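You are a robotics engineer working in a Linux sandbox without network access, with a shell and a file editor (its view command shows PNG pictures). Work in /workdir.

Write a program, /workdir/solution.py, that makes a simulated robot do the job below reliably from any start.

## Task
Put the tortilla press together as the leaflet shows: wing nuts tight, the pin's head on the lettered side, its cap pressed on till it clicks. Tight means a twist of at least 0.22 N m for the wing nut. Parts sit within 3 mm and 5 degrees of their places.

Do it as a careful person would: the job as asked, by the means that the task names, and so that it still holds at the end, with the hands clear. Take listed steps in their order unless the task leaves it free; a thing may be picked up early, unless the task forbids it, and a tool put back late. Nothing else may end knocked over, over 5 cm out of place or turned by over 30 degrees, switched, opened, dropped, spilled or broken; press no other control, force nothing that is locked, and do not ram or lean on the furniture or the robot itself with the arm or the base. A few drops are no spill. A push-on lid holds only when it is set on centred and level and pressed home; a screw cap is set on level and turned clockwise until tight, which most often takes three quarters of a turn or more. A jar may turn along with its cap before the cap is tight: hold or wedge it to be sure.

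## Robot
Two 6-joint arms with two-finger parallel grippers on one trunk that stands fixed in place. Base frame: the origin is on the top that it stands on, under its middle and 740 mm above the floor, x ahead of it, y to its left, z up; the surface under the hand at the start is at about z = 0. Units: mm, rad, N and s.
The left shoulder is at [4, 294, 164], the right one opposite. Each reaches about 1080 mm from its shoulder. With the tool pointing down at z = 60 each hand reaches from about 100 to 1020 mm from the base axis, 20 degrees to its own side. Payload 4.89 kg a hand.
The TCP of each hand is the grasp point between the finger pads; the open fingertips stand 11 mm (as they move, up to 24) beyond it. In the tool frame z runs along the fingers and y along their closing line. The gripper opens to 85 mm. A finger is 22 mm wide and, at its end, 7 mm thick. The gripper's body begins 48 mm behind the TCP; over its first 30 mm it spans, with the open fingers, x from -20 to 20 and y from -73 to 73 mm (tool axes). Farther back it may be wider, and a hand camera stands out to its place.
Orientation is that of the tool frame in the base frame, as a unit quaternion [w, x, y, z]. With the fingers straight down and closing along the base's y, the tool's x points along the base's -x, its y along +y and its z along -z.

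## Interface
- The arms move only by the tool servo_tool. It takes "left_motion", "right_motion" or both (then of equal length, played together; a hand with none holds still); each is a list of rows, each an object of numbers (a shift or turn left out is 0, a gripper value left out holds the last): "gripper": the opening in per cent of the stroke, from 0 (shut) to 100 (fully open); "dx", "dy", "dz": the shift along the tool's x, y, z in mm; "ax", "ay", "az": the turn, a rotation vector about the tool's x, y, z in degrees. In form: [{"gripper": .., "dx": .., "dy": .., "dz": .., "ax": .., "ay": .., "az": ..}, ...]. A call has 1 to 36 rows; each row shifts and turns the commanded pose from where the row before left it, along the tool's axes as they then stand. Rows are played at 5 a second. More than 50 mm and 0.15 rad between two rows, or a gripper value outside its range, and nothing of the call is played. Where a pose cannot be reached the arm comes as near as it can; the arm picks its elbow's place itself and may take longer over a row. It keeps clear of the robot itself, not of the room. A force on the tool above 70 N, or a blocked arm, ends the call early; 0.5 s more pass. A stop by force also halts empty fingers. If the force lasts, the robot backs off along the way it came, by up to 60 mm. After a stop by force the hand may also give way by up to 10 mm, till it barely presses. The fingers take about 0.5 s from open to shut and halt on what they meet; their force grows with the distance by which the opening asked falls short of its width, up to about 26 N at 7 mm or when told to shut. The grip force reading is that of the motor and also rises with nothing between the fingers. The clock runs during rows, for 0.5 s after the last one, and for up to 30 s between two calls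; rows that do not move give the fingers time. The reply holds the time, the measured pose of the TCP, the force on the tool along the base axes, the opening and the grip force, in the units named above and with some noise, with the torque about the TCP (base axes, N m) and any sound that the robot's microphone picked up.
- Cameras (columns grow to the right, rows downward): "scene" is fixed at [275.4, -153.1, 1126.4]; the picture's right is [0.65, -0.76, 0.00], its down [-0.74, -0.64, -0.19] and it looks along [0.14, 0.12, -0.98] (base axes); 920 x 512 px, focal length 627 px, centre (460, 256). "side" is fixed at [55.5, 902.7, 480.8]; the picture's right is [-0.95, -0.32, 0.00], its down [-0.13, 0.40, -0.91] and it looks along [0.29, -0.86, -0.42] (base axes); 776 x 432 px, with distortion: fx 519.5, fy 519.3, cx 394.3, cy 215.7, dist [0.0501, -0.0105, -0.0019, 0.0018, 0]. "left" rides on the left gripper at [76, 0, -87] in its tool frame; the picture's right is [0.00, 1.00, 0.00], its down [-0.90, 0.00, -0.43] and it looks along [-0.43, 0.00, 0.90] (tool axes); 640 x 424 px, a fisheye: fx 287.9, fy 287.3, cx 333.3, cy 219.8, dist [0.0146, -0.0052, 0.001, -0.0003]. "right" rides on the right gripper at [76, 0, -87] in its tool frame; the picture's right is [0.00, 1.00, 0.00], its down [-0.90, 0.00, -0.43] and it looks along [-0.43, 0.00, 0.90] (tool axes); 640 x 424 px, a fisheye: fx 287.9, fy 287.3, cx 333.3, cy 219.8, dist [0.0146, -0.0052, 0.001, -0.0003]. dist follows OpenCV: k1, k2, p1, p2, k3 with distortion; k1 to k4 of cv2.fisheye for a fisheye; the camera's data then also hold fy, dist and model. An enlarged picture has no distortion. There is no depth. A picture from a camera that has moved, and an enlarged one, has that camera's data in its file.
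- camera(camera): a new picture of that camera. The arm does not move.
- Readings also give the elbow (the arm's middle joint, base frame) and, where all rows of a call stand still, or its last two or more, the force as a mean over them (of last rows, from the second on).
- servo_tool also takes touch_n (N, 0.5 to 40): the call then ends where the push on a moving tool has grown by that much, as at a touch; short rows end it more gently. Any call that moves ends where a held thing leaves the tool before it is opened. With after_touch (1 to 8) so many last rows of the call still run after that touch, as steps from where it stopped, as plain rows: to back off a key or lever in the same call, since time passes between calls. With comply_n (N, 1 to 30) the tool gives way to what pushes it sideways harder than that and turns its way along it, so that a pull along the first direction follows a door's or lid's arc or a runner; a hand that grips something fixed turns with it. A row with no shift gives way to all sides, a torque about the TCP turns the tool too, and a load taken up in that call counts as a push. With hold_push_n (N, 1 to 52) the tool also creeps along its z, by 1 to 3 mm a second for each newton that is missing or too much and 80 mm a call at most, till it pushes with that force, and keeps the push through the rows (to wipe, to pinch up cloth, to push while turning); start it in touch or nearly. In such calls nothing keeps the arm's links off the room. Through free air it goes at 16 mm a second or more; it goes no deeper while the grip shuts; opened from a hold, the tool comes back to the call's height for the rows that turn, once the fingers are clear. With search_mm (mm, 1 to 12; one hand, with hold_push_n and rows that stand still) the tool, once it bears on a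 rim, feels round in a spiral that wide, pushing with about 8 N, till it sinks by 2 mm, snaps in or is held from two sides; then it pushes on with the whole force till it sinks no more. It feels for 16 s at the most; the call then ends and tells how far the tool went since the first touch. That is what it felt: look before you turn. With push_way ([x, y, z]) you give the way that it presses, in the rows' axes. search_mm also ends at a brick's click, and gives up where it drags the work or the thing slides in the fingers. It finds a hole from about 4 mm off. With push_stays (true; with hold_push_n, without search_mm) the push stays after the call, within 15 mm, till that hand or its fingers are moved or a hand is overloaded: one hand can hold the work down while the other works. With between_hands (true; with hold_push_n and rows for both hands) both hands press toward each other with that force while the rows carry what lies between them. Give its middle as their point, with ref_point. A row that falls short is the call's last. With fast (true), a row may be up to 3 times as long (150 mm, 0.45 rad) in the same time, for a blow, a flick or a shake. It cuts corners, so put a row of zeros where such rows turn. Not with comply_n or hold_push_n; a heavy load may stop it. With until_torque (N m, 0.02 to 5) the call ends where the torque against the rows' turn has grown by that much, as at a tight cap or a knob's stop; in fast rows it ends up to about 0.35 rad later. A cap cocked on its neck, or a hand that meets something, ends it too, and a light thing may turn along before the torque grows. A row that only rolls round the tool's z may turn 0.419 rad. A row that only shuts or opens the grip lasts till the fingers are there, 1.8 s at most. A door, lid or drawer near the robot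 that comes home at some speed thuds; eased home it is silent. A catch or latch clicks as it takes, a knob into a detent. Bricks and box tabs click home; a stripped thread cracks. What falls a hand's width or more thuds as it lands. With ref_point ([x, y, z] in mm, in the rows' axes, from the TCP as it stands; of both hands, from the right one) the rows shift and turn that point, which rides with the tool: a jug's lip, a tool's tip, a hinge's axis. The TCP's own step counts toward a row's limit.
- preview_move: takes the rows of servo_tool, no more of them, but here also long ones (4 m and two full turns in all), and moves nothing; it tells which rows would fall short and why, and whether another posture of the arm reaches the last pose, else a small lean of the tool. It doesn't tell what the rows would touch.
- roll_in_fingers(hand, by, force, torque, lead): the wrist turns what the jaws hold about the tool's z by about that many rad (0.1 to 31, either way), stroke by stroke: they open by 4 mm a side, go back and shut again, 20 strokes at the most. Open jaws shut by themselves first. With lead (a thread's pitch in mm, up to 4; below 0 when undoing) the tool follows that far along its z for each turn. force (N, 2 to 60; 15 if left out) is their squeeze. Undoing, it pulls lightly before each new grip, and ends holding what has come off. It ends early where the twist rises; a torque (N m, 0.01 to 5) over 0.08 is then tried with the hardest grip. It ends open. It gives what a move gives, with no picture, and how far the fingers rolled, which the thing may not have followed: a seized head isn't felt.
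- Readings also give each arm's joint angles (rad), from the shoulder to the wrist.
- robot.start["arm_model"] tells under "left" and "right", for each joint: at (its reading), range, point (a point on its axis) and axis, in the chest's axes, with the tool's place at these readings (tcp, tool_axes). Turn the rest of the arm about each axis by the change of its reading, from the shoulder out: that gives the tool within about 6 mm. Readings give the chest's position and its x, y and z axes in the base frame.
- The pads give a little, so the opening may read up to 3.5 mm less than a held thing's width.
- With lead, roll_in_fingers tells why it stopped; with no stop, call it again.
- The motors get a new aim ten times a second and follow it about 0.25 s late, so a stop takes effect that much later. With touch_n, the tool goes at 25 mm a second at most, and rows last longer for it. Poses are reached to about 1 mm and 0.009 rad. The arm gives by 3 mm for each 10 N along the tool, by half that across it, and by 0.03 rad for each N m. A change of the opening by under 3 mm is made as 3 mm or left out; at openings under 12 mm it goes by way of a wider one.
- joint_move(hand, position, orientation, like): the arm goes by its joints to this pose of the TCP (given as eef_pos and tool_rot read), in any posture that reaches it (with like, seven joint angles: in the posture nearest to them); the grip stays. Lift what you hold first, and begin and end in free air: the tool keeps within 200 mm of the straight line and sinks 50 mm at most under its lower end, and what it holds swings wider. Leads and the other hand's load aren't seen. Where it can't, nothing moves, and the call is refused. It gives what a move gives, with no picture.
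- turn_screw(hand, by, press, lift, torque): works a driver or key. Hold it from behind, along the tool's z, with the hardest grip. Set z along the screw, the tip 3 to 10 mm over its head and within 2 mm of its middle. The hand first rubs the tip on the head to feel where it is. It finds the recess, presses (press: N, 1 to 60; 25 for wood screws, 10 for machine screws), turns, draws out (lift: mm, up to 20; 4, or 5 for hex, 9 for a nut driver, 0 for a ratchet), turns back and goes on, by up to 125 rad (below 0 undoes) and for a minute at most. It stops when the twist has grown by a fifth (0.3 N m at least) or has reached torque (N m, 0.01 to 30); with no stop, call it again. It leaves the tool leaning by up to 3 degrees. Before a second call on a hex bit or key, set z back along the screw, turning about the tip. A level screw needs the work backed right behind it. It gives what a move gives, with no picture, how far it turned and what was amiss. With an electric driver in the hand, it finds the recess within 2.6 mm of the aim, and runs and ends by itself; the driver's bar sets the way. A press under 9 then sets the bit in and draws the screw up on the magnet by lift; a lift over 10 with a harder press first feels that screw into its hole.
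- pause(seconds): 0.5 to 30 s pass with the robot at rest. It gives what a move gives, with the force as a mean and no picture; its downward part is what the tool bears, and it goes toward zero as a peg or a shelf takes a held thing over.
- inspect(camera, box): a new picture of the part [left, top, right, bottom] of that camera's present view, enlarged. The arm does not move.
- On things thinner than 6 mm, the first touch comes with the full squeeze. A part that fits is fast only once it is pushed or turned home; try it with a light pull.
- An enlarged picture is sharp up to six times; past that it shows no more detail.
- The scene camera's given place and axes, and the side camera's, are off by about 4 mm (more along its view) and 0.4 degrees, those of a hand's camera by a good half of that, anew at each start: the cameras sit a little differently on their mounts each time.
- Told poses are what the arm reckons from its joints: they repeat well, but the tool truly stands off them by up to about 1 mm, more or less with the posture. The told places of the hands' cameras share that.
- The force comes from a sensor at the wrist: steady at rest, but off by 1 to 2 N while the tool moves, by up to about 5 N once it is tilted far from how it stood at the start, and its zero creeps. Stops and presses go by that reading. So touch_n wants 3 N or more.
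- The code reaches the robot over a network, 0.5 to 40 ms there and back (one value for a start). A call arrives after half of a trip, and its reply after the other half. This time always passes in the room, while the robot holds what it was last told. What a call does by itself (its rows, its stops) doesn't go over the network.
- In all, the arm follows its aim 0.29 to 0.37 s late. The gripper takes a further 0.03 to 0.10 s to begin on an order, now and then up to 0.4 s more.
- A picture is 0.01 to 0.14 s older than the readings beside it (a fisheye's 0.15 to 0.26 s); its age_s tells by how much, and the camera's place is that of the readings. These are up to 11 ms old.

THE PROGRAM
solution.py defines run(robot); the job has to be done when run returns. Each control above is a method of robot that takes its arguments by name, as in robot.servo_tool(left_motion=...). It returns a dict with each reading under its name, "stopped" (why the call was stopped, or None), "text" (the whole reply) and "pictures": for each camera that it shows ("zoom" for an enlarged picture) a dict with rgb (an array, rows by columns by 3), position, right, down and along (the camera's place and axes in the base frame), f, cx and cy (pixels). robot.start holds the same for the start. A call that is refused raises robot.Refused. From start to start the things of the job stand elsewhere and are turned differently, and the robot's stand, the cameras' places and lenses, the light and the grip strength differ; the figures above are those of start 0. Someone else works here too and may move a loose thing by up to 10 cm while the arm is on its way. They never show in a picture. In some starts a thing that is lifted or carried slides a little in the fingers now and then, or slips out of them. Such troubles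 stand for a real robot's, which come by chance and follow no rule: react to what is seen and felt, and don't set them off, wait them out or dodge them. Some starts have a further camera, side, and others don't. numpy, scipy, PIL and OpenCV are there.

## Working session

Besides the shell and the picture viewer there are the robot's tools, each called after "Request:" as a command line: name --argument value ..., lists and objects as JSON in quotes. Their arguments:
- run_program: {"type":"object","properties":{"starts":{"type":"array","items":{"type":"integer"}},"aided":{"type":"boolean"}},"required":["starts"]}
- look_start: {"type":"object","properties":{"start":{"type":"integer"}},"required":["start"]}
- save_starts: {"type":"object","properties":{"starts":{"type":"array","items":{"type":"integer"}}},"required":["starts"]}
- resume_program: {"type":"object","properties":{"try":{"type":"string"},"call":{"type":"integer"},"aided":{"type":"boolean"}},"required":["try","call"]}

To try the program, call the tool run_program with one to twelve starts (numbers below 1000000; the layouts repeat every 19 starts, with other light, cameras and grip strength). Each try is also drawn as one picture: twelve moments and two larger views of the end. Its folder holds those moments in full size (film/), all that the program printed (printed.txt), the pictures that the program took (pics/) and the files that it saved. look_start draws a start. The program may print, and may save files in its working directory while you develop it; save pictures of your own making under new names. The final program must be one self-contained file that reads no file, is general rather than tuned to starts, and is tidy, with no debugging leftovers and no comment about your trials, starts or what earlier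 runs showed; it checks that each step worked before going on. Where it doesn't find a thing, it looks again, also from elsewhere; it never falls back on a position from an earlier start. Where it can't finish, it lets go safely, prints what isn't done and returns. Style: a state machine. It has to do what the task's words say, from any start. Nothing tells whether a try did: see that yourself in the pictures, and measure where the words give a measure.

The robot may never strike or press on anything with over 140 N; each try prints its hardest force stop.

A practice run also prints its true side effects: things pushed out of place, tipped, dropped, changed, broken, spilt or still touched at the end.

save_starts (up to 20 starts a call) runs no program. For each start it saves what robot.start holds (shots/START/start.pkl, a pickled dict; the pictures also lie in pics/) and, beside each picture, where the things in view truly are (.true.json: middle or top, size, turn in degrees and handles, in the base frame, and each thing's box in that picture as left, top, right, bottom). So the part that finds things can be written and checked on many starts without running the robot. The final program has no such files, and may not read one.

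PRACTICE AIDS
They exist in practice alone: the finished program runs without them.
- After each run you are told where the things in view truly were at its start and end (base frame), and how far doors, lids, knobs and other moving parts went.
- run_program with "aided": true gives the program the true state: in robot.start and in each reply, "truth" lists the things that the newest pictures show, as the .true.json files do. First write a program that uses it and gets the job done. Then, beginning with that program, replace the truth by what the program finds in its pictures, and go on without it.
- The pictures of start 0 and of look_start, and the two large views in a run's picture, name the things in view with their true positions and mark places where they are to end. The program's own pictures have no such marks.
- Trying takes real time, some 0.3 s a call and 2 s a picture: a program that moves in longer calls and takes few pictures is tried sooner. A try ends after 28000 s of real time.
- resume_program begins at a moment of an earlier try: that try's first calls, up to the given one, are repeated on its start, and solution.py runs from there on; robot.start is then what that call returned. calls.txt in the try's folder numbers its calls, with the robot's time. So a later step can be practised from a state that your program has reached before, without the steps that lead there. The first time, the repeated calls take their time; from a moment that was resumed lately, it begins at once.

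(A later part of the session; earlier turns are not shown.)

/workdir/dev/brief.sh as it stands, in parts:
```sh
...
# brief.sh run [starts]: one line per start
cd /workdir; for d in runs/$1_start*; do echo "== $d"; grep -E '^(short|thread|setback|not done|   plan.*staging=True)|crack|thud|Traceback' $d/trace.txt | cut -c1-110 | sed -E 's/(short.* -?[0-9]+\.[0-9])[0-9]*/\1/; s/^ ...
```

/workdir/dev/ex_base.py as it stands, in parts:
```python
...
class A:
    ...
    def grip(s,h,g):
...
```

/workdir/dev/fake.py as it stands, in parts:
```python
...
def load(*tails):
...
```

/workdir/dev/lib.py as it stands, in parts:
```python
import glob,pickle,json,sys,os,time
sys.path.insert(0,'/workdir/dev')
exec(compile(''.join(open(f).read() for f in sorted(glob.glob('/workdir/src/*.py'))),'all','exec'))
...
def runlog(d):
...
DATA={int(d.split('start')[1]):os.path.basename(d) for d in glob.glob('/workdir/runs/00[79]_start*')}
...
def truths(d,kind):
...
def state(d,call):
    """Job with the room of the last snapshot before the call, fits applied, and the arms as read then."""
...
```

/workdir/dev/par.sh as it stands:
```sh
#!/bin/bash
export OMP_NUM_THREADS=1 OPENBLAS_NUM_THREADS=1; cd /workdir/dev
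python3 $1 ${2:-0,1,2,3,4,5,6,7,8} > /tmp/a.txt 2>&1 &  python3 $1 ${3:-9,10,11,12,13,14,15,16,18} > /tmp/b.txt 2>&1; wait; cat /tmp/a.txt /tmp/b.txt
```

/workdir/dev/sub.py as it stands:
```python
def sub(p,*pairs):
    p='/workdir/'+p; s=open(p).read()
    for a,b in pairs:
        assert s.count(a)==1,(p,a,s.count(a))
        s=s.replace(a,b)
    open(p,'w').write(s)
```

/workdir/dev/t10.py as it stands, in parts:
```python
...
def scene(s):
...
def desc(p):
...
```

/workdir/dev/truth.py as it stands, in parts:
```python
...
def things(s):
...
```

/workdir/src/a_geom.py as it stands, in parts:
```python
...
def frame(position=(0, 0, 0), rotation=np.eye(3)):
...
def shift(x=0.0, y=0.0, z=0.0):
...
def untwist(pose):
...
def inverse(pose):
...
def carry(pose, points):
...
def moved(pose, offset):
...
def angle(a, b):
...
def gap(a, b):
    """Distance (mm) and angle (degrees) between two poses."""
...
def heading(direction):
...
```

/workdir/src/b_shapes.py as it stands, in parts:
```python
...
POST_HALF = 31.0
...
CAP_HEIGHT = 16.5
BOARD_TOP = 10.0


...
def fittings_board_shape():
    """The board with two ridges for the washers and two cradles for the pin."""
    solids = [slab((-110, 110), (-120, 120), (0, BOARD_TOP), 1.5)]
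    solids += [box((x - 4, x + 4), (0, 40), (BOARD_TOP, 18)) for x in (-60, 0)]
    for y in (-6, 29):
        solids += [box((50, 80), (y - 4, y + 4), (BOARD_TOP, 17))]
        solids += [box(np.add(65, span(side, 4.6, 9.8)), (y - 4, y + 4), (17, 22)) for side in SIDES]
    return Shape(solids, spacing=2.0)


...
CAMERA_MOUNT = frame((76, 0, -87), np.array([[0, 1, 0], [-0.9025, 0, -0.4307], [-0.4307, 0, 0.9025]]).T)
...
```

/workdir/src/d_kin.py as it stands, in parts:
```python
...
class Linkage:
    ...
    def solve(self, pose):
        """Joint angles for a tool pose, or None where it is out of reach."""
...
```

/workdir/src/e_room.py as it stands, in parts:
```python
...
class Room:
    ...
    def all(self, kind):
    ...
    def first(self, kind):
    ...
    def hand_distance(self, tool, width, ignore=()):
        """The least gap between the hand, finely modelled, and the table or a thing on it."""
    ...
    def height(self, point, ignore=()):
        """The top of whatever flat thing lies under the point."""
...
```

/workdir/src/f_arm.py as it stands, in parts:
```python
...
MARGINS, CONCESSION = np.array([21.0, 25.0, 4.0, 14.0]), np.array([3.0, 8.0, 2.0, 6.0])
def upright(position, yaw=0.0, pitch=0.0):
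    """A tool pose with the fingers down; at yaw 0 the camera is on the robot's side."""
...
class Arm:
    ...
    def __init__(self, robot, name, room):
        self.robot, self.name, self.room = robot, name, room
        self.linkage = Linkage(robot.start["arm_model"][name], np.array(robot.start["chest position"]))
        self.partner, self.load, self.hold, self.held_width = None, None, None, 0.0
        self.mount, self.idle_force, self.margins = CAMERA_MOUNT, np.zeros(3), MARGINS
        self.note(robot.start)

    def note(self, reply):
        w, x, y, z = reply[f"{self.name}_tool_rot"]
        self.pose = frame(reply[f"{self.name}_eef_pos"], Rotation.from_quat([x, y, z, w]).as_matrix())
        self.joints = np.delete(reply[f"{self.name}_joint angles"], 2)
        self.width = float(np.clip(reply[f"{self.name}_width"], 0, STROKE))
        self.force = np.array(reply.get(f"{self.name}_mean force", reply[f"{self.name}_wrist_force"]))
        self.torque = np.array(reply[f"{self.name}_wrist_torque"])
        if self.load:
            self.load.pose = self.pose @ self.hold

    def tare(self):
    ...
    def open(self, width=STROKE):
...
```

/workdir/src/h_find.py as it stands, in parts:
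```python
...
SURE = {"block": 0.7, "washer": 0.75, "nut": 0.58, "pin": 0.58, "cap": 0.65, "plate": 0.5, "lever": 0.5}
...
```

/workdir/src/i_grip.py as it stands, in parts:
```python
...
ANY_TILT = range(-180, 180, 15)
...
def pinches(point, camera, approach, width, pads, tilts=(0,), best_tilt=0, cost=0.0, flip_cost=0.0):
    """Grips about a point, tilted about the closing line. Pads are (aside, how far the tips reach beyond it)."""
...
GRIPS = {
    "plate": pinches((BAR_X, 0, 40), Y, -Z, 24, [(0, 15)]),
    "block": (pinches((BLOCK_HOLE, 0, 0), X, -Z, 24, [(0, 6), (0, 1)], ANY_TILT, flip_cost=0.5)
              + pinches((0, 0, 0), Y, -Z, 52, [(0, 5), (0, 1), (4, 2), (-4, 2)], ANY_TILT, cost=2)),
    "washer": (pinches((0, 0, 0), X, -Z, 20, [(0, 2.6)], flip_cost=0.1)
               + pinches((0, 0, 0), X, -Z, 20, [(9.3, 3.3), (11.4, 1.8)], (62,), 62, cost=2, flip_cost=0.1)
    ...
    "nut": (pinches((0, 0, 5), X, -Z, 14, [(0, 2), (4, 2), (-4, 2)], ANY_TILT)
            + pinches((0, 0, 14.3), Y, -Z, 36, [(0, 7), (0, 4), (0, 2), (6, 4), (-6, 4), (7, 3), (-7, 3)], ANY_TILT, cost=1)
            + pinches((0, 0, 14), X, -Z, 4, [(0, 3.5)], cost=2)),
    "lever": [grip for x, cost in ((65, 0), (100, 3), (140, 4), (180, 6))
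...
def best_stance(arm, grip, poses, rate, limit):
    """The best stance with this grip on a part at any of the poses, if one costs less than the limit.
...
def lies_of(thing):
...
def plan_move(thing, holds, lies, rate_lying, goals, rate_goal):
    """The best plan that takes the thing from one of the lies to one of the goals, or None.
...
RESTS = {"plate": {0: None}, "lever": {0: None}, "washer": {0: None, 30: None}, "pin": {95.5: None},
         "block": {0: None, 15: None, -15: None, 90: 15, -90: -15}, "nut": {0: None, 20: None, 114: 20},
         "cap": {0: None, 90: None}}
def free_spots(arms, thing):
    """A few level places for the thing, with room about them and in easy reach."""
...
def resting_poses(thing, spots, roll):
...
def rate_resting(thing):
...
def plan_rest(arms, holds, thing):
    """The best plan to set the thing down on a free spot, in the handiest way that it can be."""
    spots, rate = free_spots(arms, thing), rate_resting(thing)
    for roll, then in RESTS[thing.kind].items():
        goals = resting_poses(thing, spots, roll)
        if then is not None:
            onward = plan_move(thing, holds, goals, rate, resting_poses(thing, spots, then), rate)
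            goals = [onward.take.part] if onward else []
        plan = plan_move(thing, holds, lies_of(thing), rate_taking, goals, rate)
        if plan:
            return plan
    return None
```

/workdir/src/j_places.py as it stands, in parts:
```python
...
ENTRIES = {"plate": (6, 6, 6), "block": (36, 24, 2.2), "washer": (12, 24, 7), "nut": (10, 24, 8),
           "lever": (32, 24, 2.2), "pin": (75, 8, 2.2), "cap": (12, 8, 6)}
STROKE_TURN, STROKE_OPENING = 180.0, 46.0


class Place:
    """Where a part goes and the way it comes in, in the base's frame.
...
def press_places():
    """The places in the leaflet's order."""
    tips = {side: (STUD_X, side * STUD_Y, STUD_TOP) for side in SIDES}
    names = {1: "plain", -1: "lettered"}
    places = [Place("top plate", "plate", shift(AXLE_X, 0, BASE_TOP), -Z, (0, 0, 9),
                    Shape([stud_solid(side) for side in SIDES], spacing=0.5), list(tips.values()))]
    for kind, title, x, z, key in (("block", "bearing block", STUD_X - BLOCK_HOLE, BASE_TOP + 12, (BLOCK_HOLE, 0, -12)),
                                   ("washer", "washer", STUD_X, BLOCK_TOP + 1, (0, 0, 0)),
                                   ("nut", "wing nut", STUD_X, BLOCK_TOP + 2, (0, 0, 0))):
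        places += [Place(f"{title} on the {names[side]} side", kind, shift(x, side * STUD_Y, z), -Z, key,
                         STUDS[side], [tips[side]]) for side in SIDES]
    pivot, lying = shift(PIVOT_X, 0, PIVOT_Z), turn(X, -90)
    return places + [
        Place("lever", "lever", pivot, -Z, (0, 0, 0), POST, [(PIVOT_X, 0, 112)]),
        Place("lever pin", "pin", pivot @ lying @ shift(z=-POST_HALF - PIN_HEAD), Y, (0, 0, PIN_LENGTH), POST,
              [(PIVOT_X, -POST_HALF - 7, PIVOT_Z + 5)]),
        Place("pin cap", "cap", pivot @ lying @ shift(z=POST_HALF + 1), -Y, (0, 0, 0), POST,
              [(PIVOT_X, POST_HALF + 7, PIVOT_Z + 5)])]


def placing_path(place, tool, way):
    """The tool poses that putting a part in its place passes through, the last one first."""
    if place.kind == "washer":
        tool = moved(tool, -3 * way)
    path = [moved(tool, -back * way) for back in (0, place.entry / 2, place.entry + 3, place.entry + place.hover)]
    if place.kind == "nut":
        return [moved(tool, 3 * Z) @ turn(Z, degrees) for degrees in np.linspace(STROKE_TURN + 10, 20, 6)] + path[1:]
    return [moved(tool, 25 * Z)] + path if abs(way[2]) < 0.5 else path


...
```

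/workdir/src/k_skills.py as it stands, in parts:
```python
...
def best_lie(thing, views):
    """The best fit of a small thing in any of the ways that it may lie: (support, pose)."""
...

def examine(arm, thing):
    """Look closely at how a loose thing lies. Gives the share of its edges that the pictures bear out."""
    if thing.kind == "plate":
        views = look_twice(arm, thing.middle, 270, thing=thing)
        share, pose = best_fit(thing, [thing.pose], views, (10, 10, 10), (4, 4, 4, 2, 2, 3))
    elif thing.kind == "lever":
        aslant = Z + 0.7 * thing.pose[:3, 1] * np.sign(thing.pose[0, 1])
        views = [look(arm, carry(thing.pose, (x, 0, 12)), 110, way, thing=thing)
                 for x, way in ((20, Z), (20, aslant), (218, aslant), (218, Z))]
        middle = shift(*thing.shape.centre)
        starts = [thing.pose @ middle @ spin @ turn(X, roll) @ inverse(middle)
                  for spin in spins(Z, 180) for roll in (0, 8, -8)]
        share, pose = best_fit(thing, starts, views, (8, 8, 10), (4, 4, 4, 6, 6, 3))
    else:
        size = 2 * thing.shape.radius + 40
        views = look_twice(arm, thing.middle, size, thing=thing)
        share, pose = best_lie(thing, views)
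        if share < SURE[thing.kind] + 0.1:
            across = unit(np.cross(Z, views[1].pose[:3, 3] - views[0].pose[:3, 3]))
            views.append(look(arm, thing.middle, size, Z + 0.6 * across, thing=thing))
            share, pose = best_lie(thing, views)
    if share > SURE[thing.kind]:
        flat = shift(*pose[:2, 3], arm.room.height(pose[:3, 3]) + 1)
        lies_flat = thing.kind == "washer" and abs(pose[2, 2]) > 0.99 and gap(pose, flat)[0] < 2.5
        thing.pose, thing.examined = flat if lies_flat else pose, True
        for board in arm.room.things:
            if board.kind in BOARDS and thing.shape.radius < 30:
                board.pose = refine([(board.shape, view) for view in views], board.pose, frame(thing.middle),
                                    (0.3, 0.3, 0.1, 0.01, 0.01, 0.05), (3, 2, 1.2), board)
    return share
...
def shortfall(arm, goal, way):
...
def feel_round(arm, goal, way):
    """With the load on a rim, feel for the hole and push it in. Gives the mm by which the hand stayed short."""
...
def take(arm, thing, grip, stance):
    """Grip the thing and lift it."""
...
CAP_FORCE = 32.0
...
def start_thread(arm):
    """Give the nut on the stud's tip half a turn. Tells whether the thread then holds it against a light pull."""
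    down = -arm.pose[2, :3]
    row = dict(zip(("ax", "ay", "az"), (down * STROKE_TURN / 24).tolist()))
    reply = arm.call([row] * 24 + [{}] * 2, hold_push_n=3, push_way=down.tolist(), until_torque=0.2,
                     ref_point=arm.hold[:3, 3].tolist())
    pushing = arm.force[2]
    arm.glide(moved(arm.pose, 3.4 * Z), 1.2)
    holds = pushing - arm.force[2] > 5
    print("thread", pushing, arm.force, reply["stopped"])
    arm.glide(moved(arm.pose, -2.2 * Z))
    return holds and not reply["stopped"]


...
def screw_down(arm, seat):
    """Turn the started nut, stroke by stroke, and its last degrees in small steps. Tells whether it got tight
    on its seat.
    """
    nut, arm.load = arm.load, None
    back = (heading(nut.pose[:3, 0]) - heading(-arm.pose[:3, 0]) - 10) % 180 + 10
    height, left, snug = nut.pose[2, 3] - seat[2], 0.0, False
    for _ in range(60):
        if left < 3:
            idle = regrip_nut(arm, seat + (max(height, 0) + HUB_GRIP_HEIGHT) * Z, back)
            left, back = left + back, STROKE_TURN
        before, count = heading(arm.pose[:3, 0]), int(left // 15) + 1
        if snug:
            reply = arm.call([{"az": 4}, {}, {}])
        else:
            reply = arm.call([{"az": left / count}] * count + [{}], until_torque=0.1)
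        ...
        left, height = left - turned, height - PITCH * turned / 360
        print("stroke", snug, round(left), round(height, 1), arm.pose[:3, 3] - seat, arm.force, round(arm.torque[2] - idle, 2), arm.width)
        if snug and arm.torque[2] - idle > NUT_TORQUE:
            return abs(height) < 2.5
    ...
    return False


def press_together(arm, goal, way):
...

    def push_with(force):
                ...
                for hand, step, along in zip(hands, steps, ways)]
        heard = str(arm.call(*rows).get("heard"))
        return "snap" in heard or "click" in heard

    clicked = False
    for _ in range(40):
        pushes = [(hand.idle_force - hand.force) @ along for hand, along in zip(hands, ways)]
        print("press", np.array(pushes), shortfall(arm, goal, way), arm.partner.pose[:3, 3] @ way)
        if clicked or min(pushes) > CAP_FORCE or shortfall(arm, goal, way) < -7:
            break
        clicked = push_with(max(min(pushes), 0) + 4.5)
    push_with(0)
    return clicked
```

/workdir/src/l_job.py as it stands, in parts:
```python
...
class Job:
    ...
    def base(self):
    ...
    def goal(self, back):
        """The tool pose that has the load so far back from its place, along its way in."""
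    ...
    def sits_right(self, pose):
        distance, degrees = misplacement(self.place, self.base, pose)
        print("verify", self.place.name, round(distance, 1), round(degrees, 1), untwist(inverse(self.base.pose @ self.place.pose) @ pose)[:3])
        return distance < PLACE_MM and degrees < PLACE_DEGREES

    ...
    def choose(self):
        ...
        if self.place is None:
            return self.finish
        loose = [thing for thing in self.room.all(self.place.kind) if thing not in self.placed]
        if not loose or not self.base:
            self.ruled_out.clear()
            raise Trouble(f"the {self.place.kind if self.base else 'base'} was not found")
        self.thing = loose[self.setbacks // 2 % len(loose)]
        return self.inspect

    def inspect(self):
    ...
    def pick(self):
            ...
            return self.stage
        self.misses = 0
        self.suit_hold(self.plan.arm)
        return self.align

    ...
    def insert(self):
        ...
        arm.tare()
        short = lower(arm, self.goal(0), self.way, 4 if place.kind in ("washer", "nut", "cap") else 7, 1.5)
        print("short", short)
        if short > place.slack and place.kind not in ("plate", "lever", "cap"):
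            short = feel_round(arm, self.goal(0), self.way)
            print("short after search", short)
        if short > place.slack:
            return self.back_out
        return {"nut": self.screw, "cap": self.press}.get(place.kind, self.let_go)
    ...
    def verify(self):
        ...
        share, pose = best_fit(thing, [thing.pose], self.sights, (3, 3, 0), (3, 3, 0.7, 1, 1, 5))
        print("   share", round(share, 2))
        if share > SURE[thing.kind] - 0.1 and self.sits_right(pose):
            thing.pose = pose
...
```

```bash
cd /workdir; for k in "pin cap" "lever pin" "lever [0-9]" "top plate" "bearing" "washer"; do echo "== $k"; grep -h "^verify $k" runs/034_*/trace.txt | sed 's/verify [a-z ]*//' | paste -sd'|' | sed 's/  */ /g'; done; for d in runs/034_*; do grep -B8 -A1 "^press call" $d/trace.txt | grep -E "^short" | cut -c1-12; grep -A1 "heard: snap" $d/trace.txt | tail -1; done | paste -sd'|'
```

```text
== pin cap
1.5 0.0 [0.08 0.48 1.44]|1.8 0.3 [0.22 0.52 1.75]|1.9 0.1 [-0.48 0.35 1.76]|2.0 0.1 [-0.21 0.27 1.95]|1.6 0.5 [0.16 0.65 1.5 ]|1.7 0.2 [-0. 0.52 1.66]|2.0 0.2 [0.08 0.58 1.91]|1.9 0.3 [0.04 0.49 1.8 ]|2.0 0.6 [-0.43 0.69 1.82]
== lever pin
0.6 0.4 [0.5 0.37 0.15]|0.5 0.1 [-0.02 0.45 -0.13]|0.7 0.4 [-0.22 0.47 -0.03]|1.0 0.5 [-0.21 0.51 -0.34]|1.0 0.2 [-0.29 0.51 -0.68]|0.8 0.4 [ 0.22 0.38 -0.65]|0.7 0.2 [-0.3 0.48 -0.18]|0.7 0.4 [ 0.15 0.34 -0.23]|1.0 0.5 [-0.36 0.45 -0.47]
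== lever [0-9]
1.0 0.7 [ 0.7 0.21 -0.72]|1.0 0.3 [-0.71 0.19 0.74]|0.8 0.7 [ 0.08 0. -0.77]|6.4 2.5 [-2.17 0.36 6. ]|5.7 1.9 [-2.31 0.35 5.15]|1.0 0.8 [ 0.21 0.74 -0.7 ]|0.6 0.7 [ 0.08 -0.42 0.37]|2.3 1.1 [0.73 0.97 0.36]|1.4 0.6 [0.03 0.75 0.35]|1.0 0.6 [ 0.31 -0.12 -0.93]|1.4 0.8 [-0.85 0. -1.11]
== top plate
0.8 0.3 [ 0.19 -0.41 0.51]|0.8 0.4 [ 0. -0.09 -0.76]|1.2 0.5 [-0.51 0.84 -0.64]|0.7 0.2 [-0.16 -0.22 -0.5 ]|1.1 0.7 [-0.3 -0.16 -1.05]|0.9 0.6 [ 0.7 0.08 -0.39]|0.6 0.3 [ 0.28 0.01 -0.22]|1.2 0.7 [ 0.22 1.1 -0.55]|0.9 0.8 [-0.14 0.22 -0.84]|2.0 1.2 [ 0.13 -0.26 -0.23]
== bearing
0.8 2.7 [-0.46 0.35 0.49]|1.1 0.2 [0.05 0.03 1.07]|0.8 0.3 [-0.65 -0.43 -0.24]|0.9 0.5 [0.83 0.45 0.11]|0.9 0.4 [-0.29 0.8 -0.19]|0.5 0.4 [-0.29 -0.18 0.42]|1.1 0.7 [-0.36 0.44 0.93]|0.8 0.4 [-0.72 0.38 -0.01]|0.1 0.4 [ 0.1 0.02 -0.02]|0.4 0.2 [-0.4 -0.03 -0.2 ]|0.7 0.8 [-0.41 -0.17 -0.53]|0.4 0.3 [-0.26 0.18 0.2 ]|0.8 0.2 [-0.81 -0.17 0.02]|0.2 0.6 [ 0.18 -0.03 0.1 ]|0.8 0.3 [-0.69 0.22 0.31]|0.8 0.5 [0.29 0.71 0.26]|0.6 0.2 [0.18 0.27 0.51]|0.3 0.4 [ 0.08 -0.26 0.14]|1.0 0.6 [0.41 0.89 0.08]|0.7 0.3 [-0.6 0.25 0.11]
== washer
0.6 1.0 [0.31 0.52 0.09]|0.4 0.8 [-0.29 0.22 0.14]|0.6 0.6 [ 0.06 0.58 -0.08]|0.4 0.5 [ 0.08 -0.29 0.23]|0.5 0.4 [ 0.38 -0.26 -0.21]|1.4 0.3 [-0.23 -0.48 1.34]|0.7 1.3 [-0.04 0.4 0.61]|0.5 1.0 [0.04 0.42 0.25]|0.4 1.0 [ 0.14 -0.33 -0.15]|0.6 0.6 [ 0.25 0.46 -0.2 ]|0.6 1.4 [0.42 0.16 0.34]|0.6 1.3 [ 0.32 -0. -0.47]|0.6 0.4 [0.53 0.35 0.03]|0.1 1.4 [-0.09 -0.09 -0.01]|0.5 0.9 [0.11 0.41 0.34]|0.6 1.3 [ 0.48 -0.08 0.43]|0.9 0.9 [0.66 0.44 0.49]|0.4 0.7 [0.4 0.03 0.16]|0.6 0.4 [0.32 0.44 0.21]|0.5 0.4 [ 0.27 -0.36 0.25]
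short 1.4493|press [ 9.44 10.84] 1.577611163224569 -296.73441467900057|short 2.8394|press [ 9.5  10.81] 1.539618450597931 -254.80570375758126|short 1.2851|press [ 9.98 10.85] 0.5849198474404474 -296.2341938777697|short 1.2314|press [10.08 10.25] 1.3387976091627196 -276.7740006657713|short 1.0332|press [9.15 9.36] 0.33144500099109375 453.26104991920766|short 2.3653|press [8.46 9.41] 1.5674371049516418 -278.3533757643156|short 2.3911|press [8.6  9.76] 1.9022526999638707 -318.2731285760378|short 2.2774|press [10.26 12.03] 1.7942811380195516 -245.55323837186148|short 1.9659|press [ 9.9  10.35] 1.7427408410983185 -326.9136010267983
```

```bash
cd /workdir; for f in $(grep -l -E "slipped out|does not sit|slid too far" runs/0[23]*/trace.txt); do awk -v f=$(dirname $f) '/ call [0-9]+ t=/{s=$1" "$3" "$4} /setback.*(slipped out|does not sit|slid too far)/{print f, s, $0}' $f; done | cut -c6-130
```

```text
032_start21 pick 150 t=251 setback: the washer slipped out of the fingers
032_start27 pick 537 t=1056 setback: the pin slipped out of the fingers
032_start27 pick 572 t=1133 setback: the pin slipped out of the fingers
032_start27 insert 621 t=1241 setback: the pin slipped out of the fingers
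034_start44 pick 402 t=787 setback: the lever slipped out of the fingers
```

```bash
cd /workdir; cp -r src src_ctx7; cat > /tmp/e.py <<'EOF'
import sys; sys.path.insert(0,'/workdir/dev')
from sub import sub
sub('src/b_shapes.py',
 ('BOARD_TOP = 10.0\n','BOARD_TOP, RIDGE_TOP = 10.0, 18.0\n'),
 ('(0, 40), (BOARD_TOP, 18))','(0, 40), (BOARD_TOP, RIDGE_TOP))'))
sub('src/i_grip.py',
 ('[(0, 2.6)], flip_cost=0.1)','[(0, 4)], flip_cost=0.1)'),
 ('''            + pinches((0, 0, 14.3), Y, -Z, 36, [(0, 7), (0, 4), (0, 2), (6, 4), (-6, 4), (7, 3), (-7, 3)], ANY_TILT, cost=1)
''','''            + pinches((0, 0, 14.3), Y, -Z, 36, [(0, 7), (0, 4), (0, 2), (6, 4), (-6, 4), (7, 3), (-7, 3),
                                                (9, 2), (-9, 2), (10, 1.2), (-10, 1.2)], ANY_TILT, cost=1)
'''))
sub('src/j_places.py',
 ('"cap": (12, 8, 6)}','"cap": (11, 8, 4)}'),
 ('moved(tool, -3 * way)','moved(tool, -4.5 * way)'),
 ('''        Place("pin cap", "cap", pivot @ lying @ shift(z=POST_HALF + 1), -Y,''','''        Place("pin cap", "cap", shift(z=-PIN_SAG) @ pivot @ lying @ shift(z=POST_HALF + 2.5), -Y,'''),
 ('STROKE_TURN, STROKE_OPENING = 180.0, 46.0\n','STROKE_TURN, STROKE_OPENING = 180.0, 46.0\nPIN_SAG = 0.7\n'))
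sub('src/f_arm.py',
 ('''        self.mount, self.idle_force, self.margins = CAMERA_MOUNT, np.zeros(3), MARGINS
''','''        self.mount, self.idle_force, self.margins, self.clicked = CAMERA_MOUNT, np.zeros(3), MARGINS, False
'''),
 ('''        if self.load:
            self.load.pose = self.pose @ self.hold
''','''        self.clicked |= any(sound in str(reply.get("heard")) for sound in ("snap", "click"))
        if self.load:
            self.load.pose = self.pose @ self.hold
'''))
sub('src/k_skills.py',
 ('''def examine(arm, thing):''','''def grounded(room, thing, pose):
    """The pose of a small thing, brought to rest on what it is seen close above or in."""
    flat = thing.kind == "washer" and abs(pose[2, 2]) > 0.99
    pose = frame(pose[:3, 3]) if flat else pose
    lowest = min(carry(pose, thing.shape.corners), key=lambda corner: corner[2])
    floors = [room.height(pose[:3, 3]), RIDGE_TOP] if flat else [room.height(lowest)]
    rise = min((floor - lowest[2] for floor in floors), key=abs)
    return moved(pose, rise * Z) if abs(rise) < 2.5 else pose


def examine(arm, thing):'''),
 ('''            share, pose = best_lie(thing, views)
    if share > SURE[thing.kind]:
        flat = shift(*pose[:2, 3], arm.room.height(pose[:3, 3]) + 1)
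        lies_flat = thing.kind == "washer" and abs(pose[2, 2]) > 0.99 and gap(pose, flat)[0] < 2.5
        thing.pose, thing.examined = flat if lies_flat else pose, True
''','''            share, pose = best_lie(thing, views)
        pose = grounded(arm.room, thing, pose)
    if share > SURE[thing.kind]:
        thing.pose, thing.examined = pose, True
'''),
 ('''    print("thread", pushing, arm.force, reply["stopped"])
''',''),
 ('''        print("stroke", snug, round(left), round(height, 1), arm.pose[:3, 3] - seat, arm.force, round(arm.torque[2] - idle, 2), arm.width)
''',''),
 ('''    """Turn the started nut, stroke by stroke, and its last degrees in small steps. Tells whether it got tight
    on its seat.
    """''','''    """Turn the started nut down stroke by stroke, at last in small steps. Tells whether it got tight on its seat."""'''),
 ('''        heard = str(arm.call(*rows).get("heard"))
        return "snap" in heard or "click" in heard

    clicked = False
''','''        arm.call(*rows)

'''),
 ('''        print("press", np.array(pushes), shortfall(arm, goal, way), arm.partner.pose[:3, 3] @ way)
        if clicked or min(pushes) > CAP_FORCE or shortfall(arm, goal, way) < -7:
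            break
        clicked = push_with(max(min(pushes), 0) + 4.5)
    push_with(0)
    return clicked''','''        if arm.clicked or min(pushes) > CAP_FORCE or shortfall(arm, goal, way) < -8:
            break
        push_with(max(min(pushes), 0) + 4.5)
    push_with(0)
    return arm.clicked'''))
sub('src/l_job.py',
 ('''        print("verify", self.place.name, round(distance, 1), round(degrees, 1), untwist(inverse(self.base.pose @ self.place.pose) @ pose)[:3])
''',''),
 ('''        print("short", short)
        if short > place.slack and place.kind not in ("plate", "lever", "cap"):
            short = feel_round(arm, self.goal(0), self.way)
            print("short after search", short)
        if short > place.slack:
''','''        if short > place.slack and place.kind not in ("plate", "lever"):
            short = feel_round(arm, self.goal(0), self.way)
        if short > place.slack and not (place.kind == "cap" and arm.clicked):
'''),
 ('''        print("   share", round(share, 2))
''',''),
 ('''        self.misses = 0
        self.suit_hold''','''        self.misses, self.plan.arm.clicked = 0, False
        self.suit_hold'''),
 ('''            return self.finish
        return self.survey if self.ready else self.get_ready
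''','''            return self.finish
        if self.plan and self.thing not in self.room.things and self.place.kind != "cap":
            # What slipped out over its place may have fallen into it.
            if gap(self.thing.pose, self.base.pose @ self.place.pose)[0] < 70 and not self.staging:
                self.room.things.append(self.thing)
                return self.verify
        return self.survey if self.ready else self.get_ready
'''))
EOF
python3 /tmp/e.py; cat >> dev/harness.py <<'EOF'
def tell(name, say):
    f = globals()[name]
    def g(*a, **k):
        r = f(*a, **k); m = say(r, *a)
        if m: print(m)
        return r
    globals()[name] = g
tell('lower', lambda r, arm, *a: arm.load and len(a) == 4 and a[3] == 1.5 and f'short {r:.1f}')
tell('feel_round', lambda r, *a: f'short after search {r:.1f}')
tell('misplacement', lambda r, place, base, pose: f'verify {place.name} {r[0]:.1f} {r[1]:.1f} {untwist(inverse(base.pose @ place.pose) @ pose)[:3]}')
tell('start_thread', lambda r, arm: f'thread {r}')
tell('screw_down', lambda r, arm, seat: f'screwed {r} torque {arm.torque[2]:.2f}')
tell('press_together', lambda r, arm, goal, way: f'pressed {r} {shortfall(arm, goal, way):.1f}')
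tell('grounded', lambda r, room, th, pose: f'   grounded {th.kind} {r[2, 3] - pose[2, 3]:.1f}')
EOF
sed -i 's/(short|thread|setback/(short|thread False|screwed|pressed|setback/' dev/brief.sh
cd dev; export OMP_NUM_THREADS=1; cat > t33.py <<'EOF'
from lib import *
D=runlog('034_start47')
job=state('034_start47',D['calls'][-1][0]); 
import re
print([l for l in open('/workdir/runs/034_start47/trace.txt') if l.startswith('setback')][:2])
n=[int(l.split()[2]) for l in open('/workdir/runs/034_start47/trace.txt') if l.startswith('make_plan')]
sn=[e['snap'] for e in D['log'] if e['what']=='snap']
print(n)
for call in n[-8:-5]+n[-1:]:
    job=state('034_start47',call); th=job.thing
    for a,y in zip(job.arms,(420,-380)): a.pose=upright((346,y,450)); a.joints=a.linkage.solve(a.pose)
    print(call,th.kind,th.middle,angle(th.pose[:3,2],Z))
    if th.kind!='nut': continue
    for pose in (th.pose,grounded(job.room,th,th.pose)):
        th.pose=pose; t0=time.time()
        q=plan_rest(job.arms,list(product(job.arms,GRIPS['nut'])),th)
        print('  ',pose[2,3],q and (q.arm.name,q.grip.width,q.grip.cost,q.take.cost,angle(q.take.tool[:3,2],-Z),angle(q.put.part[:3,2],Z),angle(q.put.tool[:3,2],-Z),carry(inverse(q.grip.tool),q.grip.point),job.room.hand_distance(q.take.tool,q.take.opening)),time.time()-t0)
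EOF
python3 t33.py
```

```text
['setback: no way to take the nut\n', 'setback: no way to take the nut\n']
[31, 77, 98, 130, 164, 203, 235, 257, 274, 355, 372, 387, 404, 421, 436, 453, 470, 485, 502, 519, 534]
421 nut [ 346.92 -476.54    6.12] 113.77356147346521
   10.14859172825003 ('right', 36, 10.7, np.float64(2.2916413108556073), 6.226722598474913, 114.00000000000001, 5.9999999999999645, array([-9.  , -0.  , 21.09]), 2.3069080427517292) 19.65958857536316
   9.792249790386089 ('right', 36, 10.7, np.float64(2.291417750019924), 6.226722598474913, 114.00000000000001, 5.9999999999999645, array([-9.  , -0.  , 21.09]), 2.3072879262585957) 19.657572269439697
436 nut [ 346.9  -476.58    6.51] 113.81011183791324
   10.551570850103484 ('right', 36, 10.7, np.float64(2.2753457868761178), 6.1937936347106435, 114.00000000000001, 5.9999999999999645, array([-9.  , -0.  , 21.09]), 2.3499160667563075) 20.001152753829956
   9.795296452098576 ('right', 36, 10.7, np.float64(2.27704558717958), 6.1937936347106435, 114.00000000000001, 5.9999999999999645, array([-9.  , -0.  , 21.09]), 2.34693540035785) 20.900940656661987
453 nut [ 347.17 -476.59    5.97] 113.54580514169261
   9.967669766233652 ('right', 36, 10.7, np.float64(2.1591582740121624), 6.460720926628223, 114.00000000000001, 5.9999999999999645, array([-9.  , -0.  , 21.09]), 2.5786833936177374) 20.703473567962646
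   9.772732985648748 ('right', 36, 10.7, np.float64(2.159648464049548), 6.460720926628223, 114.00000000000001, 5.9999999999999645, array([-9.  , -0.  , 21.09]), 2.5776682228289047) 20.860979557037354
534 nut [ 346.91 -476.47    6.56] 114.08942915998313
   10.641955796312011 ('right', 36, 9.3, np.float64(2.832489680472879), 5.915441379130584, 114.00000000000001, 5.9999999999999645, array([-7.  , -0.  , 20.09]), 1.6305105830312385) 20.920207262039185
   9.871341605069697 ('right', 36, 10.7, np.float64(2.2818601844300206), 5.915441379130584, 114.00000000000001, 5.9999999999999645, array([-9.  , -0.  , 21.09]), 2.3391802971917457) 20.897363662719727
```

```bash
cd /workdir; dev/par.sh t10.py 2>&1 | cut -c1-330; cat dev/ex4.py | head -30
```

```text
0 |pl l|bl r|bl r|wa r|wa r|STAGE0@[195.   0.] l w14 g1 t1.8/1 p1.2/0|nu r|nu r|le l w22 g7 t2.4/16 p1.1/15|pi l|ca r w20 g2 t4.2/59 p4.1/30 30
1 |pl l|bl r|bl r|wa r|wa r|nu r|nu r|le l|pi l|ca r 14
2 |pl l|bl r|bl r|wa r|wa r|nu NONE|nu r|le l|pi r|ca r w20 g2 t3.2/46 p4.2/45 68
3 |pl l|bl r|bl r|wa r|wa r|STAGE0@[ 495. -300.] r w36 g3 t2.0/1 p0.7/0|nu r|STAGE0@[ 495. -325.] r w36 g2 t1.7/15 p0.8/15|nu r|le l w22 g2 t4.5/45 p2.9/45|pi r|ca r 18
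4 |pl l|bl l|bl l|wa r|wa r|STAGE0@[ 495. -400.] r w36 g2 t1.9/14 p0.8/15|nu r|nu r|le l w22 g6 t3.4/31 p1.4/30|pi l|ca r w20 g3 t12.4/44 p4.0/45 48
5 |pl l|bl r|bl r|wa r|wa r|STAGE0@[495. 350.] l w14 g2 t2.4/8 p2.4/15|nu l|nu r|le l w22 g7 t2.7/16 p1.0/15|pi l|ca r w20 g2 t2.7/46 p4.2/45 42
6 |pl l|bl r|bl r|wa r|wa r|nu r|nu r|le l|pi l w22 g2 t4.3/15 p2.3/0|ca r w20 g2 t3.2/46 p3.7/45 25
7 |pl l|bl l|STAGE90@[195.   0.] r w52 g6 t1.3/15 p0.8/15|STAGE0@[195.  75.] r w52 g4 t1.9/45 p2.5/45|bl l|wa r|wa l|STAGE0@[ 520. -400.] r w14 g1 t2.1/38 p5.5/15|nu r|STAGE0@[195.   0.] r w14 g1 t2.6/15 p2.4/15|nu l|le l|pi l|ca r 48
8 |pl l|bl r|bl r|wa r|wa r|STAGE0@[ 495. -350.] r w36 g2 t1.8/15 p0.8/15|nu r|STAGE0@[ 495. -350.] r w36 g2 t1.8/16 p0.8/15|nu r|le r|STAGE96@[ 518. -514.] r w22 g2 t2.8/15 p1.0/20|pi r|ca r w20 g2 t4.4/60 p3.6/30 45
9 |pl l|bl r|STAGE15@[ 495. -375.] r w52 g4 t1.5/30 p2.7/45|bl r|wa r|wa r|STAGE114@[ 490. -317.] r w36 g11 t2.6/6 p1.9/6|STAGE20@[ 517. -425.] r w36 g8 t3.5/54 p2.7/40|nu r|nu r|le l w22 g7 t2.3/18 p1.4/15|STAGE96@[ 518. -514.] r w22 g2 t2.9/15 p1.0/20|pi r|ca l w20 g2 t5.0/46 p2.9/45 65
10 |pl l|STAGE90@[170.   0.] r w52 g6 t1.6/5 p0.7/0|STAGE0@[470. 350.] l w52 g4 t3.3/60 p1.4/30|bl l|bl r|wa r|wa r|nu r|nu r|le NONE|pi l|ca l w20 g2 t2.8/46 p4.0/47 37
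11 |pl l|bl r|bl r|wa r|wa r|STAGE0@[ 470. -225.] r w36 g2 t1.8/15 p0.8/15|nu r|nu l|le l|pi l|ca r w20 g2 t4.0/59 p4.0/30 23
12 |pl l|bl r|bl r|wa r|wa r|nu r|STAGE0@[ 495. -350.] r w36 g2 t1.8/15 p0.8/15|nu r|le l w22 g8 t2.7/30 p1.6/30|pi l w22 g2 t4.1/15 p2.7/0|ca r w20 g2 t3.3/46 p3.9/45 27
13 |pl l|bl r|bl r|wa r|wa r|nu r|nu r|le l|pi l|ca r w20 g2 t4.4/59 p4.1/30 33
14 |pl l|bl r|bl r|wa r|wa r|nu r|nu r|le l w22 g7 t7.0/20 p1.1/15|pi l|ca l w20 g2 t3.1/45 p4.0/47 27
15 |pl l|STAGE0@[ 495. -300.] r w52 g4 t3.1/33 p1.2/30|bl r|bl r|wa r|wa r|nu r|STAGE0@[ 470. -275.] r w36 g2 t2.9/30 p1.6/30|nu r|le l w22 g8 t6.5/45 p2.4/45|pi l|ca l 28
16 |pl l|bl r|bl NONE|wa r|wa r|STAGE0@[ 470. -225.] r w14 g1 t3.1/16 p2.4/15|nu r|nu r|le l|pi l|ca l 22
18 |pl l|bl r|bl l|wa r|wa r|nu l|nu r|le l|pi l|ca r w20 g2 t3.2/46 p4.1/45 19

def _choose(self):
    arm = self.arms[1]
    w = min(self.room.all('washer'), key=lambda t: -t.middle[1]); w.pose = frame((519, -375, 1)); self.thing = w; self.place = self.places[3]
    local = shift(-2, 0, -1) @ DOWN @ turn(Y, 62) @ shift(11, 0, -fingertip(20))
    ok = lambda p: sum(leeway(arm, [moved(shift(*p, 1) @ t @ local, 1.5 * Z), moved(shift(*p, 1) @ t @ local, 45 * Z)], 24, [w]) > 0 for t in spins(Z, 15))
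    spot = np.array([*max([(x, y) for x in range(440, 600, 20) for y in (-440, -410)], key=ok), 0.]); print(spot, ok(spot[:2]))
    arm.travel(upright(spot + 60 * Z)); lower(arm, upright(spot + 23 * Z), -Z, 3.5, 2); release(arm, 28); w.pose = frame(spot + Z)
    for k, (pitch, s, steps) in enumerate([(p, s, st) for st in ((20.5, 16.8), (20.5, 16.8), (20.5, 16.8, 0)) for p, s in ((62, 1), (62, 2), (62, 3), (62, 0))]):
        try:
            arm.open()
            if examine(arm, w) < .75:
                views = look_twice(arm, w.middle, 150, thing=w); w.pose = identify('washer', LIES['washer'][0], views, w.middle, (55, 55, 0), 1.6, w)[0][1]; examine(arm, w)
            print('WASHER', k, pitch, s, steps)
            w.pose = frame((*w.middle[:2], 1))
            local = shift(-s, 0, -1) @ DOWN @ turn(Y, pitch) @ shift(11, 0, -fingertip(20))
            if carry(local, (11, 0, fingertip(20)))[2] < -1.5:
                local = shift(-s, 0, -1) @ DOWN @ turn(Y, -pitch) @ shift(11, 0, -fingertip(20))
            grip = Grip(local, (0, 0, 0), 20, 0)
            st = best_stance(arm, grip, [w.pose @ turn(Z, 7 * k) @ t for t in spins(Z, 15)], lambda a, g, t: (0 if leeway(a, [moved(t, 1.5 * Z), moved(t, 45 * Z)], 24, [w]) > 0 else np.inf, 24), 60)
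            if st is None: print('none'); continue
            arm.open(44); arm.travel(moved(st.tool, 45 * Z)); spin = inverse(w.pose) @ st.part; confirm(arm, w)
            lay = w.middle; tool = w.pose @ spin @ grip.tool
            arm.open(26); arm.settle(moved(tool, 8 * Z), (-11, 0, 24), -Z, 0.4)
            arm.feel(-12 * Z, 3.5)
            corner = lambda: carry(arm.pose, (-11, 0, fingertip(arm.width))) - w.middle + Z
            print('  down', corner(), arm.force, arm.width, angle(arm.pose[:3, 2], -Z), heading(arm.pose[:3, 2]), 'roll', arm.pose[2, 1] * 57.3)
            for g in steps:
                r = arm.call([{'gripper': g / .85}, {}]); print('  step', g, arm.width, r['right_gripper_force'], corner(), arm.force)
            if arm.width < 15: raise Trouble('missed')
```

```bash
cd /workdir/dev; export OMP_NUM_THREADS=1; ls -d ../runs/*start16 ../runs/*start35 2>/dev/null; cat > t34.py <<'EOF'
from t10 import *
s=16
tap,room,arms=scene(s); base=room.first('base'); used=[]
print('walls',room.front,room.right)
for pl in press_places()[:3]:
    th=[t for t in room.all(pl.kind) if t not in used][0]; used.append(th)
    if len(used)<3: th.pose=base.pose@pl.pose
print(th.middle,th.pose[:3,:3],carry(th.pose,th.shape.corners)[:,2].min())
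for t in room.things: print(t.kind,t.middle,round(heading(t.pose[:3,0])),end='; ')
print([ (e['centre'],e['tilt'],e['yaw']) for e in truths(DATA[s],'block')[:2]])
for arm in arms:
    res=[]
    for grip in GRIPS['block']:
        take=best_stance(arm,grip,lies_of(th),rate_taking,60)
        if take: res.append(f"{grip.point[0]:.0f}/w{grip.width}/{angle(take.tool[:3,2],-Z):.0f}:{take.cost:.0f}")
    print(arm.name,res)
EOF
python3 t34.py; grep -E "^inspect|plan |setback" $(ls -d ../runs/*start16 | tail -1)/trace.txt | head -12
```

```text
../runs/007_start16
../runs/019_start16
walls 744.0 -588.0
[ 219.77 -277.97   11.79] [[ 0.53 -0.01 -0.85]
 [ 0.85 -0.02  0.53]
 [-0.02 -1.   -0.01]] -0.7678261933211434
plate [378.    40.48  51.98] -90; plate board [387.41 374.91   5.84] 90; fittings board [ 375.88 -240.95   10.73] -90; leaflet [625.28  48.15 132.11] 0; lever [230.01 217.76  12.52] -89; base [378.  50.  56.] -90; nut [ 308.97 -403.37    9.91] 50; pin [ 388.39 -304.6    20.66] 90; block [434.   -71.    35.98] -90; block [ 219.77 -277.97   11.79] 58; washer [ 396.72 -179.73   18.49] -46; washer [ 396.72 -239.73   18.49] -46; cap [ 251.43 -119.6    12.61] -179; nut [222.8  -53.2    9.31] 102; [([528.0, -304.0, 12.0], 0, 100.0), ([221.0, -278.0, 12.0], 90, 59.0)]
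left ['0/w52/45:4', '0/w52/45:4', '0/w52/45:3', '0/w52/45:7', '0/w52/45:5', '0/w52/45:5', '0/w52/30:4', '0/w52/30:4', '0/w52/30:5', '0/w52/30:4']
right ['0/w52/30:3', '0/w52/30:4', '0/w52/45:4', '0/w52/45:4', '0/w52/45:3', '0/w52/60:8', '0/w52/60:4', '0/w52/45:7', '0/w52/45:5', '0/w52/45:5', '0/w52/30:4', '0/w52/30:4', '0/w52/30:5', '0/w52/30:4']
inspect call 27 t=28 cpu=21 mem=294 top plate
make_plan call 31 t=52 cpu=21 mem=294 
   plan left staging=False w24 g0.0 take 1.0/0deg/o38 put 0.8/0deg
inspect call 79 t=119 cpu=24 mem=297 bearing block on the plain side
make_plan call 84 t=129 cpu=26 mem=297 
   plan right staging=True w52 g6.8 take 3.9/30deg/o66 put 1.4/30deg
inspect call 99 t=172 cpu=30 mem=297 bearing block on the plain side
make_plan call 104 t=177 cpu=31 mem=297 
   plan right staging=True w52 g3.8 take 2.2/45deg/o66 put 2.5/45deg
inspect call 118 t=212 cpu=32 mem=297 bearing block on the plain side
make_plan call 123 t=218 cpu=33 mem=297 
   plan right staging=False w24 g0.0 take 1.1/0deg/o38 put 1.0/0deg
```

```bash
cd /workdir/dev; export OMP_NUM_THREADS=1; cat >> t34.py <<'EOF'
print()
for pose in (th.pose,grounded(room,th,th.pose)):
  th.pose=pose
  spots,rate=free_spots(arms,th),rate_resting(th); print(spots)
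  holds=list(product(arms,GRIPS['block']))
  for roll,then in RESTS['block'].items():
    goals=resting_poses(th,spots,roll); t0=time.time()
    p=plan_move(th,holds,lies_of(th),rate_taking,goals,rate)
    o=then is not None and plan_move(th,holds,goals,rate,resting_poses(th,spots,then),rate)
    print(roll,p and desc(p),o and (desc(o),o.take.part[:3,3],heading(o.take.part[:3,0])),round(time.time()-t0))
    if o:
        p=plan_move(th,holds,lies_of(th),rate_taking,[o.take.part],rate); print('   to it',p and desc(p))
EOF
python3 t34.py | tail -n +9
```

```text
   grounded block 0.8
[array([170.,  25.,   0.]), array([ 495., -400.,    0.]), array([470.  , 350.  ,  10.84]), array([ 545., -350.,    0.])]
0 None False 0
15 None False 0
-15 None False 0
90 None ('r w52 g4 t2.1/45 p1.3/30', array([ 495., -400.,   12.]), 119.99999999999999) 2
   to it None
-90 r w52 g8 t2.6/30 p1.2/30 ('r w52 g4 t2.1/45 p1.3/30', array([ 495., -400.,   12.]), -59.999999999999986) 3
   to it None
[array([170.,  25.,   0.]), array([ 495., -400.,    0.]), array([470.  , 350.  ,  10.84]), array([ 545., -350.,    0.])]
0 None False 0
15 None False 0
-15 None False 0
90 None ('r w52 g4 t2.1/45 p1.3/30', array([ 495., -400.,   12.]), 119.99999999999999) 2
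   to it None
-90 r w52 g8 t2.5/30 p1.2/30 ('r w52 g4 t2.1/45 p1.3/30', array([ 495., -400.,   12.]), -59.999999999999986) 3
   to it None
```

```bash
cd /workdir; nproc; cat > /tmp/e.py <<'EOF'
import sys; sys.path.insert(0,'/workdir/dev')
from sub import sub
sub('src/i_grip.py',
('''    for roll, then in RESTS[thing.kind].items():
        goals = resting_poses(thing, spots, roll)
        if then is not None:
            onward = plan_move(thing, holds, goals, rate, resting_poses(thing, spots, then), rate)
            goals = [onward.take.part] if onward else []
        plan = plan_move(thing, holds, lies_of(thing), rate_taking, goals, rate)
        if plan:
            return plan
    return None
''','''
    def plan_to(poses):
        return plan_move(thing, holds, lies_of(thing), rate_taking, poses, rate)

    for roll, then in RESTS[thing.kind].items():
        goals = resting_poses(thing, spots, roll)
        plan = plan_to(goals)
        if plan and then is None:
            return plan
        while plan and (onward := plan_move(thing, holds, goals, rate, resting_poses(thing, spots, then), rate)):
            if halfway := plan_to([onward.take.part]):
                return halfway
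            goals = [goal for goal in goals if goal is not onward.take.part]
    return None
'''))
EOF
python3 /tmp/e.py; cd dev; export OMP_NUM_THREADS=1 OPENBLAS_NUM_THREADS=1; python3 t10.py 16,9 | cut -c1-400; cat fake.py | head -30; grep -n "^LIES" -B12 -A14 ../src/h_find.py
```

```text
2
16 |pl l|bl r|STAGE90@[ 545. -350.] r w52 g8 t2.6/30 p1.4/30|STAGE0@[ 445. -400.] r w52 g4 t2.4/45 p2.3/45|bl r|wa r|wa r|STAGE0@[ 470. -225.] r w14 g1 t3.1/16 p2.4/15|nu r|nu r|le l|pi l|ca l 32
9 |pl l|bl r|STAGE15@[ 495. -375.] r w52 g4 t1.5/30 p2.7/45|bl r|wa r|wa r|STAGE114@[ 490. -317.] r w36 g11 t2.6/6 p1.9/6|STAGE20@[ 517. -425.] r w36 g8 t3.5/54 p2.7/40|nu r|nu r|le l w22 g7 t2.3/18 p1.4/15|STAGE96@[ 518. -514.] r w22 g2 t2.9/15 p1.0/20|pi r|ca l w20 g2 t5.0/46 p2.9/45 72
# kinematic stand-in for the robot: perfect motion, blank pictures
from lib import *
import lib
class Fake:
    class Refused(Exception): pass
    def __init__(s,n):
        s.start=start(n); s.start['truth']=things(n); s.st={k:v for k,v in s.start.items() if k!='pictures'}; s.t=0; s.L={}; s.P={}; s.trace=[]
        for h in('left','right'):
            s.L[h]=Linkage(s.start['arm_model'][h],np.array(s.start['chest position']))
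            w,x,y,z=s.start[h+'_tool_rot']; s.P[h]=frame(s.start[h+'_eef_pos'],Rotation.from_quat([x,y,z,w]).as_matrix())
    def servo_tool(s,left_motion=None,right_motion=None,**kw):
        for h,rows in(('left',left_motion),('right',right_motion)):
            if not rows: continue
            assert len(rows)<=36
            for r in rows:
                v=np.array([r.get(k,0) for k in('dx','dy','dz','ax','ay','az')],float); v[3:]=np.radians(v[3:])
                assert np.linalg.norm(v[:3])<=50 and (np.linalg.norm(v[3:])<=.15 or (not v[:5].any() and abs(v[5])<=.419)) or abs(v[5])<=.419 and not v[3:5].any(),v
                s.P[h]=s.P[h]@twist(v)
                if 'gripper' in r: s.st[h+'_width']=r['gripper']*.85
            s.t+=.2*len(rows)+.5
            q=s.L[h].solve(s.P[h]); assert q is not None,(h,s.P[h])
            x,y,z,w=Rotation.from_matrix(s.P[h][:3,:3]).as_quat()
            s.st.update({h+'_eef_pos':s.P[h][:3,3].tolist(),h+'_tool_rot':[w,x,y,z],h+'_joint angles':np.insert(q,2,0).tolist()})
        return dict(s.st,t=s.t,stopped=None,text='')
    def preview_move(s,**kw): return dict(text='')
    def inspect(s,camera,box):
        c=s.P[camera]@CAMERA_MOUNT
        return dict(pictures={'zoom':dict(rgb=np.zeros((64,64,3),np.uint8),position=c[:3,3],right=c[:3,0],down=c[:3,1],along=c[:3,2],f=100,cx=32,cy=32)})
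    def camera(s,camera):
        p=s.inspect(camera,None)['pictures']['zoom']; return dict(pictures={camera:dict(s.start['pictures'][camera],**{k:p[k] for k in('position','right','down','along')})})
162-        fits.append((len(along), turn(Z, yaw) @ shift(foot, np.mean(np.percentile(along, (1, 99))))))
163-    pose = fit_large("leaflet", max(fits, key=lambda fit: fit[0])[1], views, (12, 8, 5, 3, 2))
164-    return support(SHAPES["leaflet"], pose, views, slack=3), pose
165-
166-
167-# ---------------------------------------------------------------- finding the small things
168-
169-WANTED = {"block": 2, "washer": 2, "nut": 2, "pin": 1, "cap": 1}
170-HOLDERS = [("washer", (-60, 20, 19)), ("washer", (0, 20, 19)), ("pin", (65, 11, 21))]
171-# The share of its edges that a close picture of a thing shows at the least.
172-SURE = {"block": 0.7, "washer": 0.75, "nut": 0.58, "pin": 0.58, "cap": 0.65, "plate": 0.5, "lever": 0.5}
173-# The ways a thing may lie, as (roll, pitch, step of the yaw, range of the yaw); the usual ones first.
174:LIES = {
175-    "block": ([(0, 0, 8, 360), (90, 0, 8, 360), (-90, 0, 8, 360), (180, 0, 8, 360)],
176-              [(roll, pitch, 8, 360) for roll in (0, 90, -90) for pitch in (15, -15)]
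177-              + [(roll, 0, 8, 360) for roll in (25, -25)] + [(0, 90, 12, 360), (0, -90, 12, 360)]),
178-    "washer": ([(0, 0, 360, 360)], [(25, 0, 45, 360), (50, 0, 30, 360), (70, 0, 20, 360), (90, 0, 8, 180)]),
179-    "nut": ([(0, 0, 10, 180), (114, 0, 10, 360)],
180-            [(roll, pitch, 12, 360) for roll, pitch in ((0, 22), (0, 50), (25, 0), (55, 0), (85, 0), (145, 0),
181-                                                        (180, 0), (110, 22), (110, -22), (30, 30), (-30, 30))]),
182-    "pin": ([(90, 0, 3, 360), (96, 0, 3, 360)], [(80, 0, 3, 360), (104, 0, 3, 360), (0, 0, 360, 360)]),
183-    "cap": ([(0, 0, 360, 360), (180, 0, 360, 360), (90, 0, 15, 360)], [(35, 0, 30, 360), (65, 0, 20, 360),
184-                                                                      (115, 0, 20, 360), (145, 0, 30, 360)]),
185-}
186-
187-
188-def strange_edges(view, room):
```

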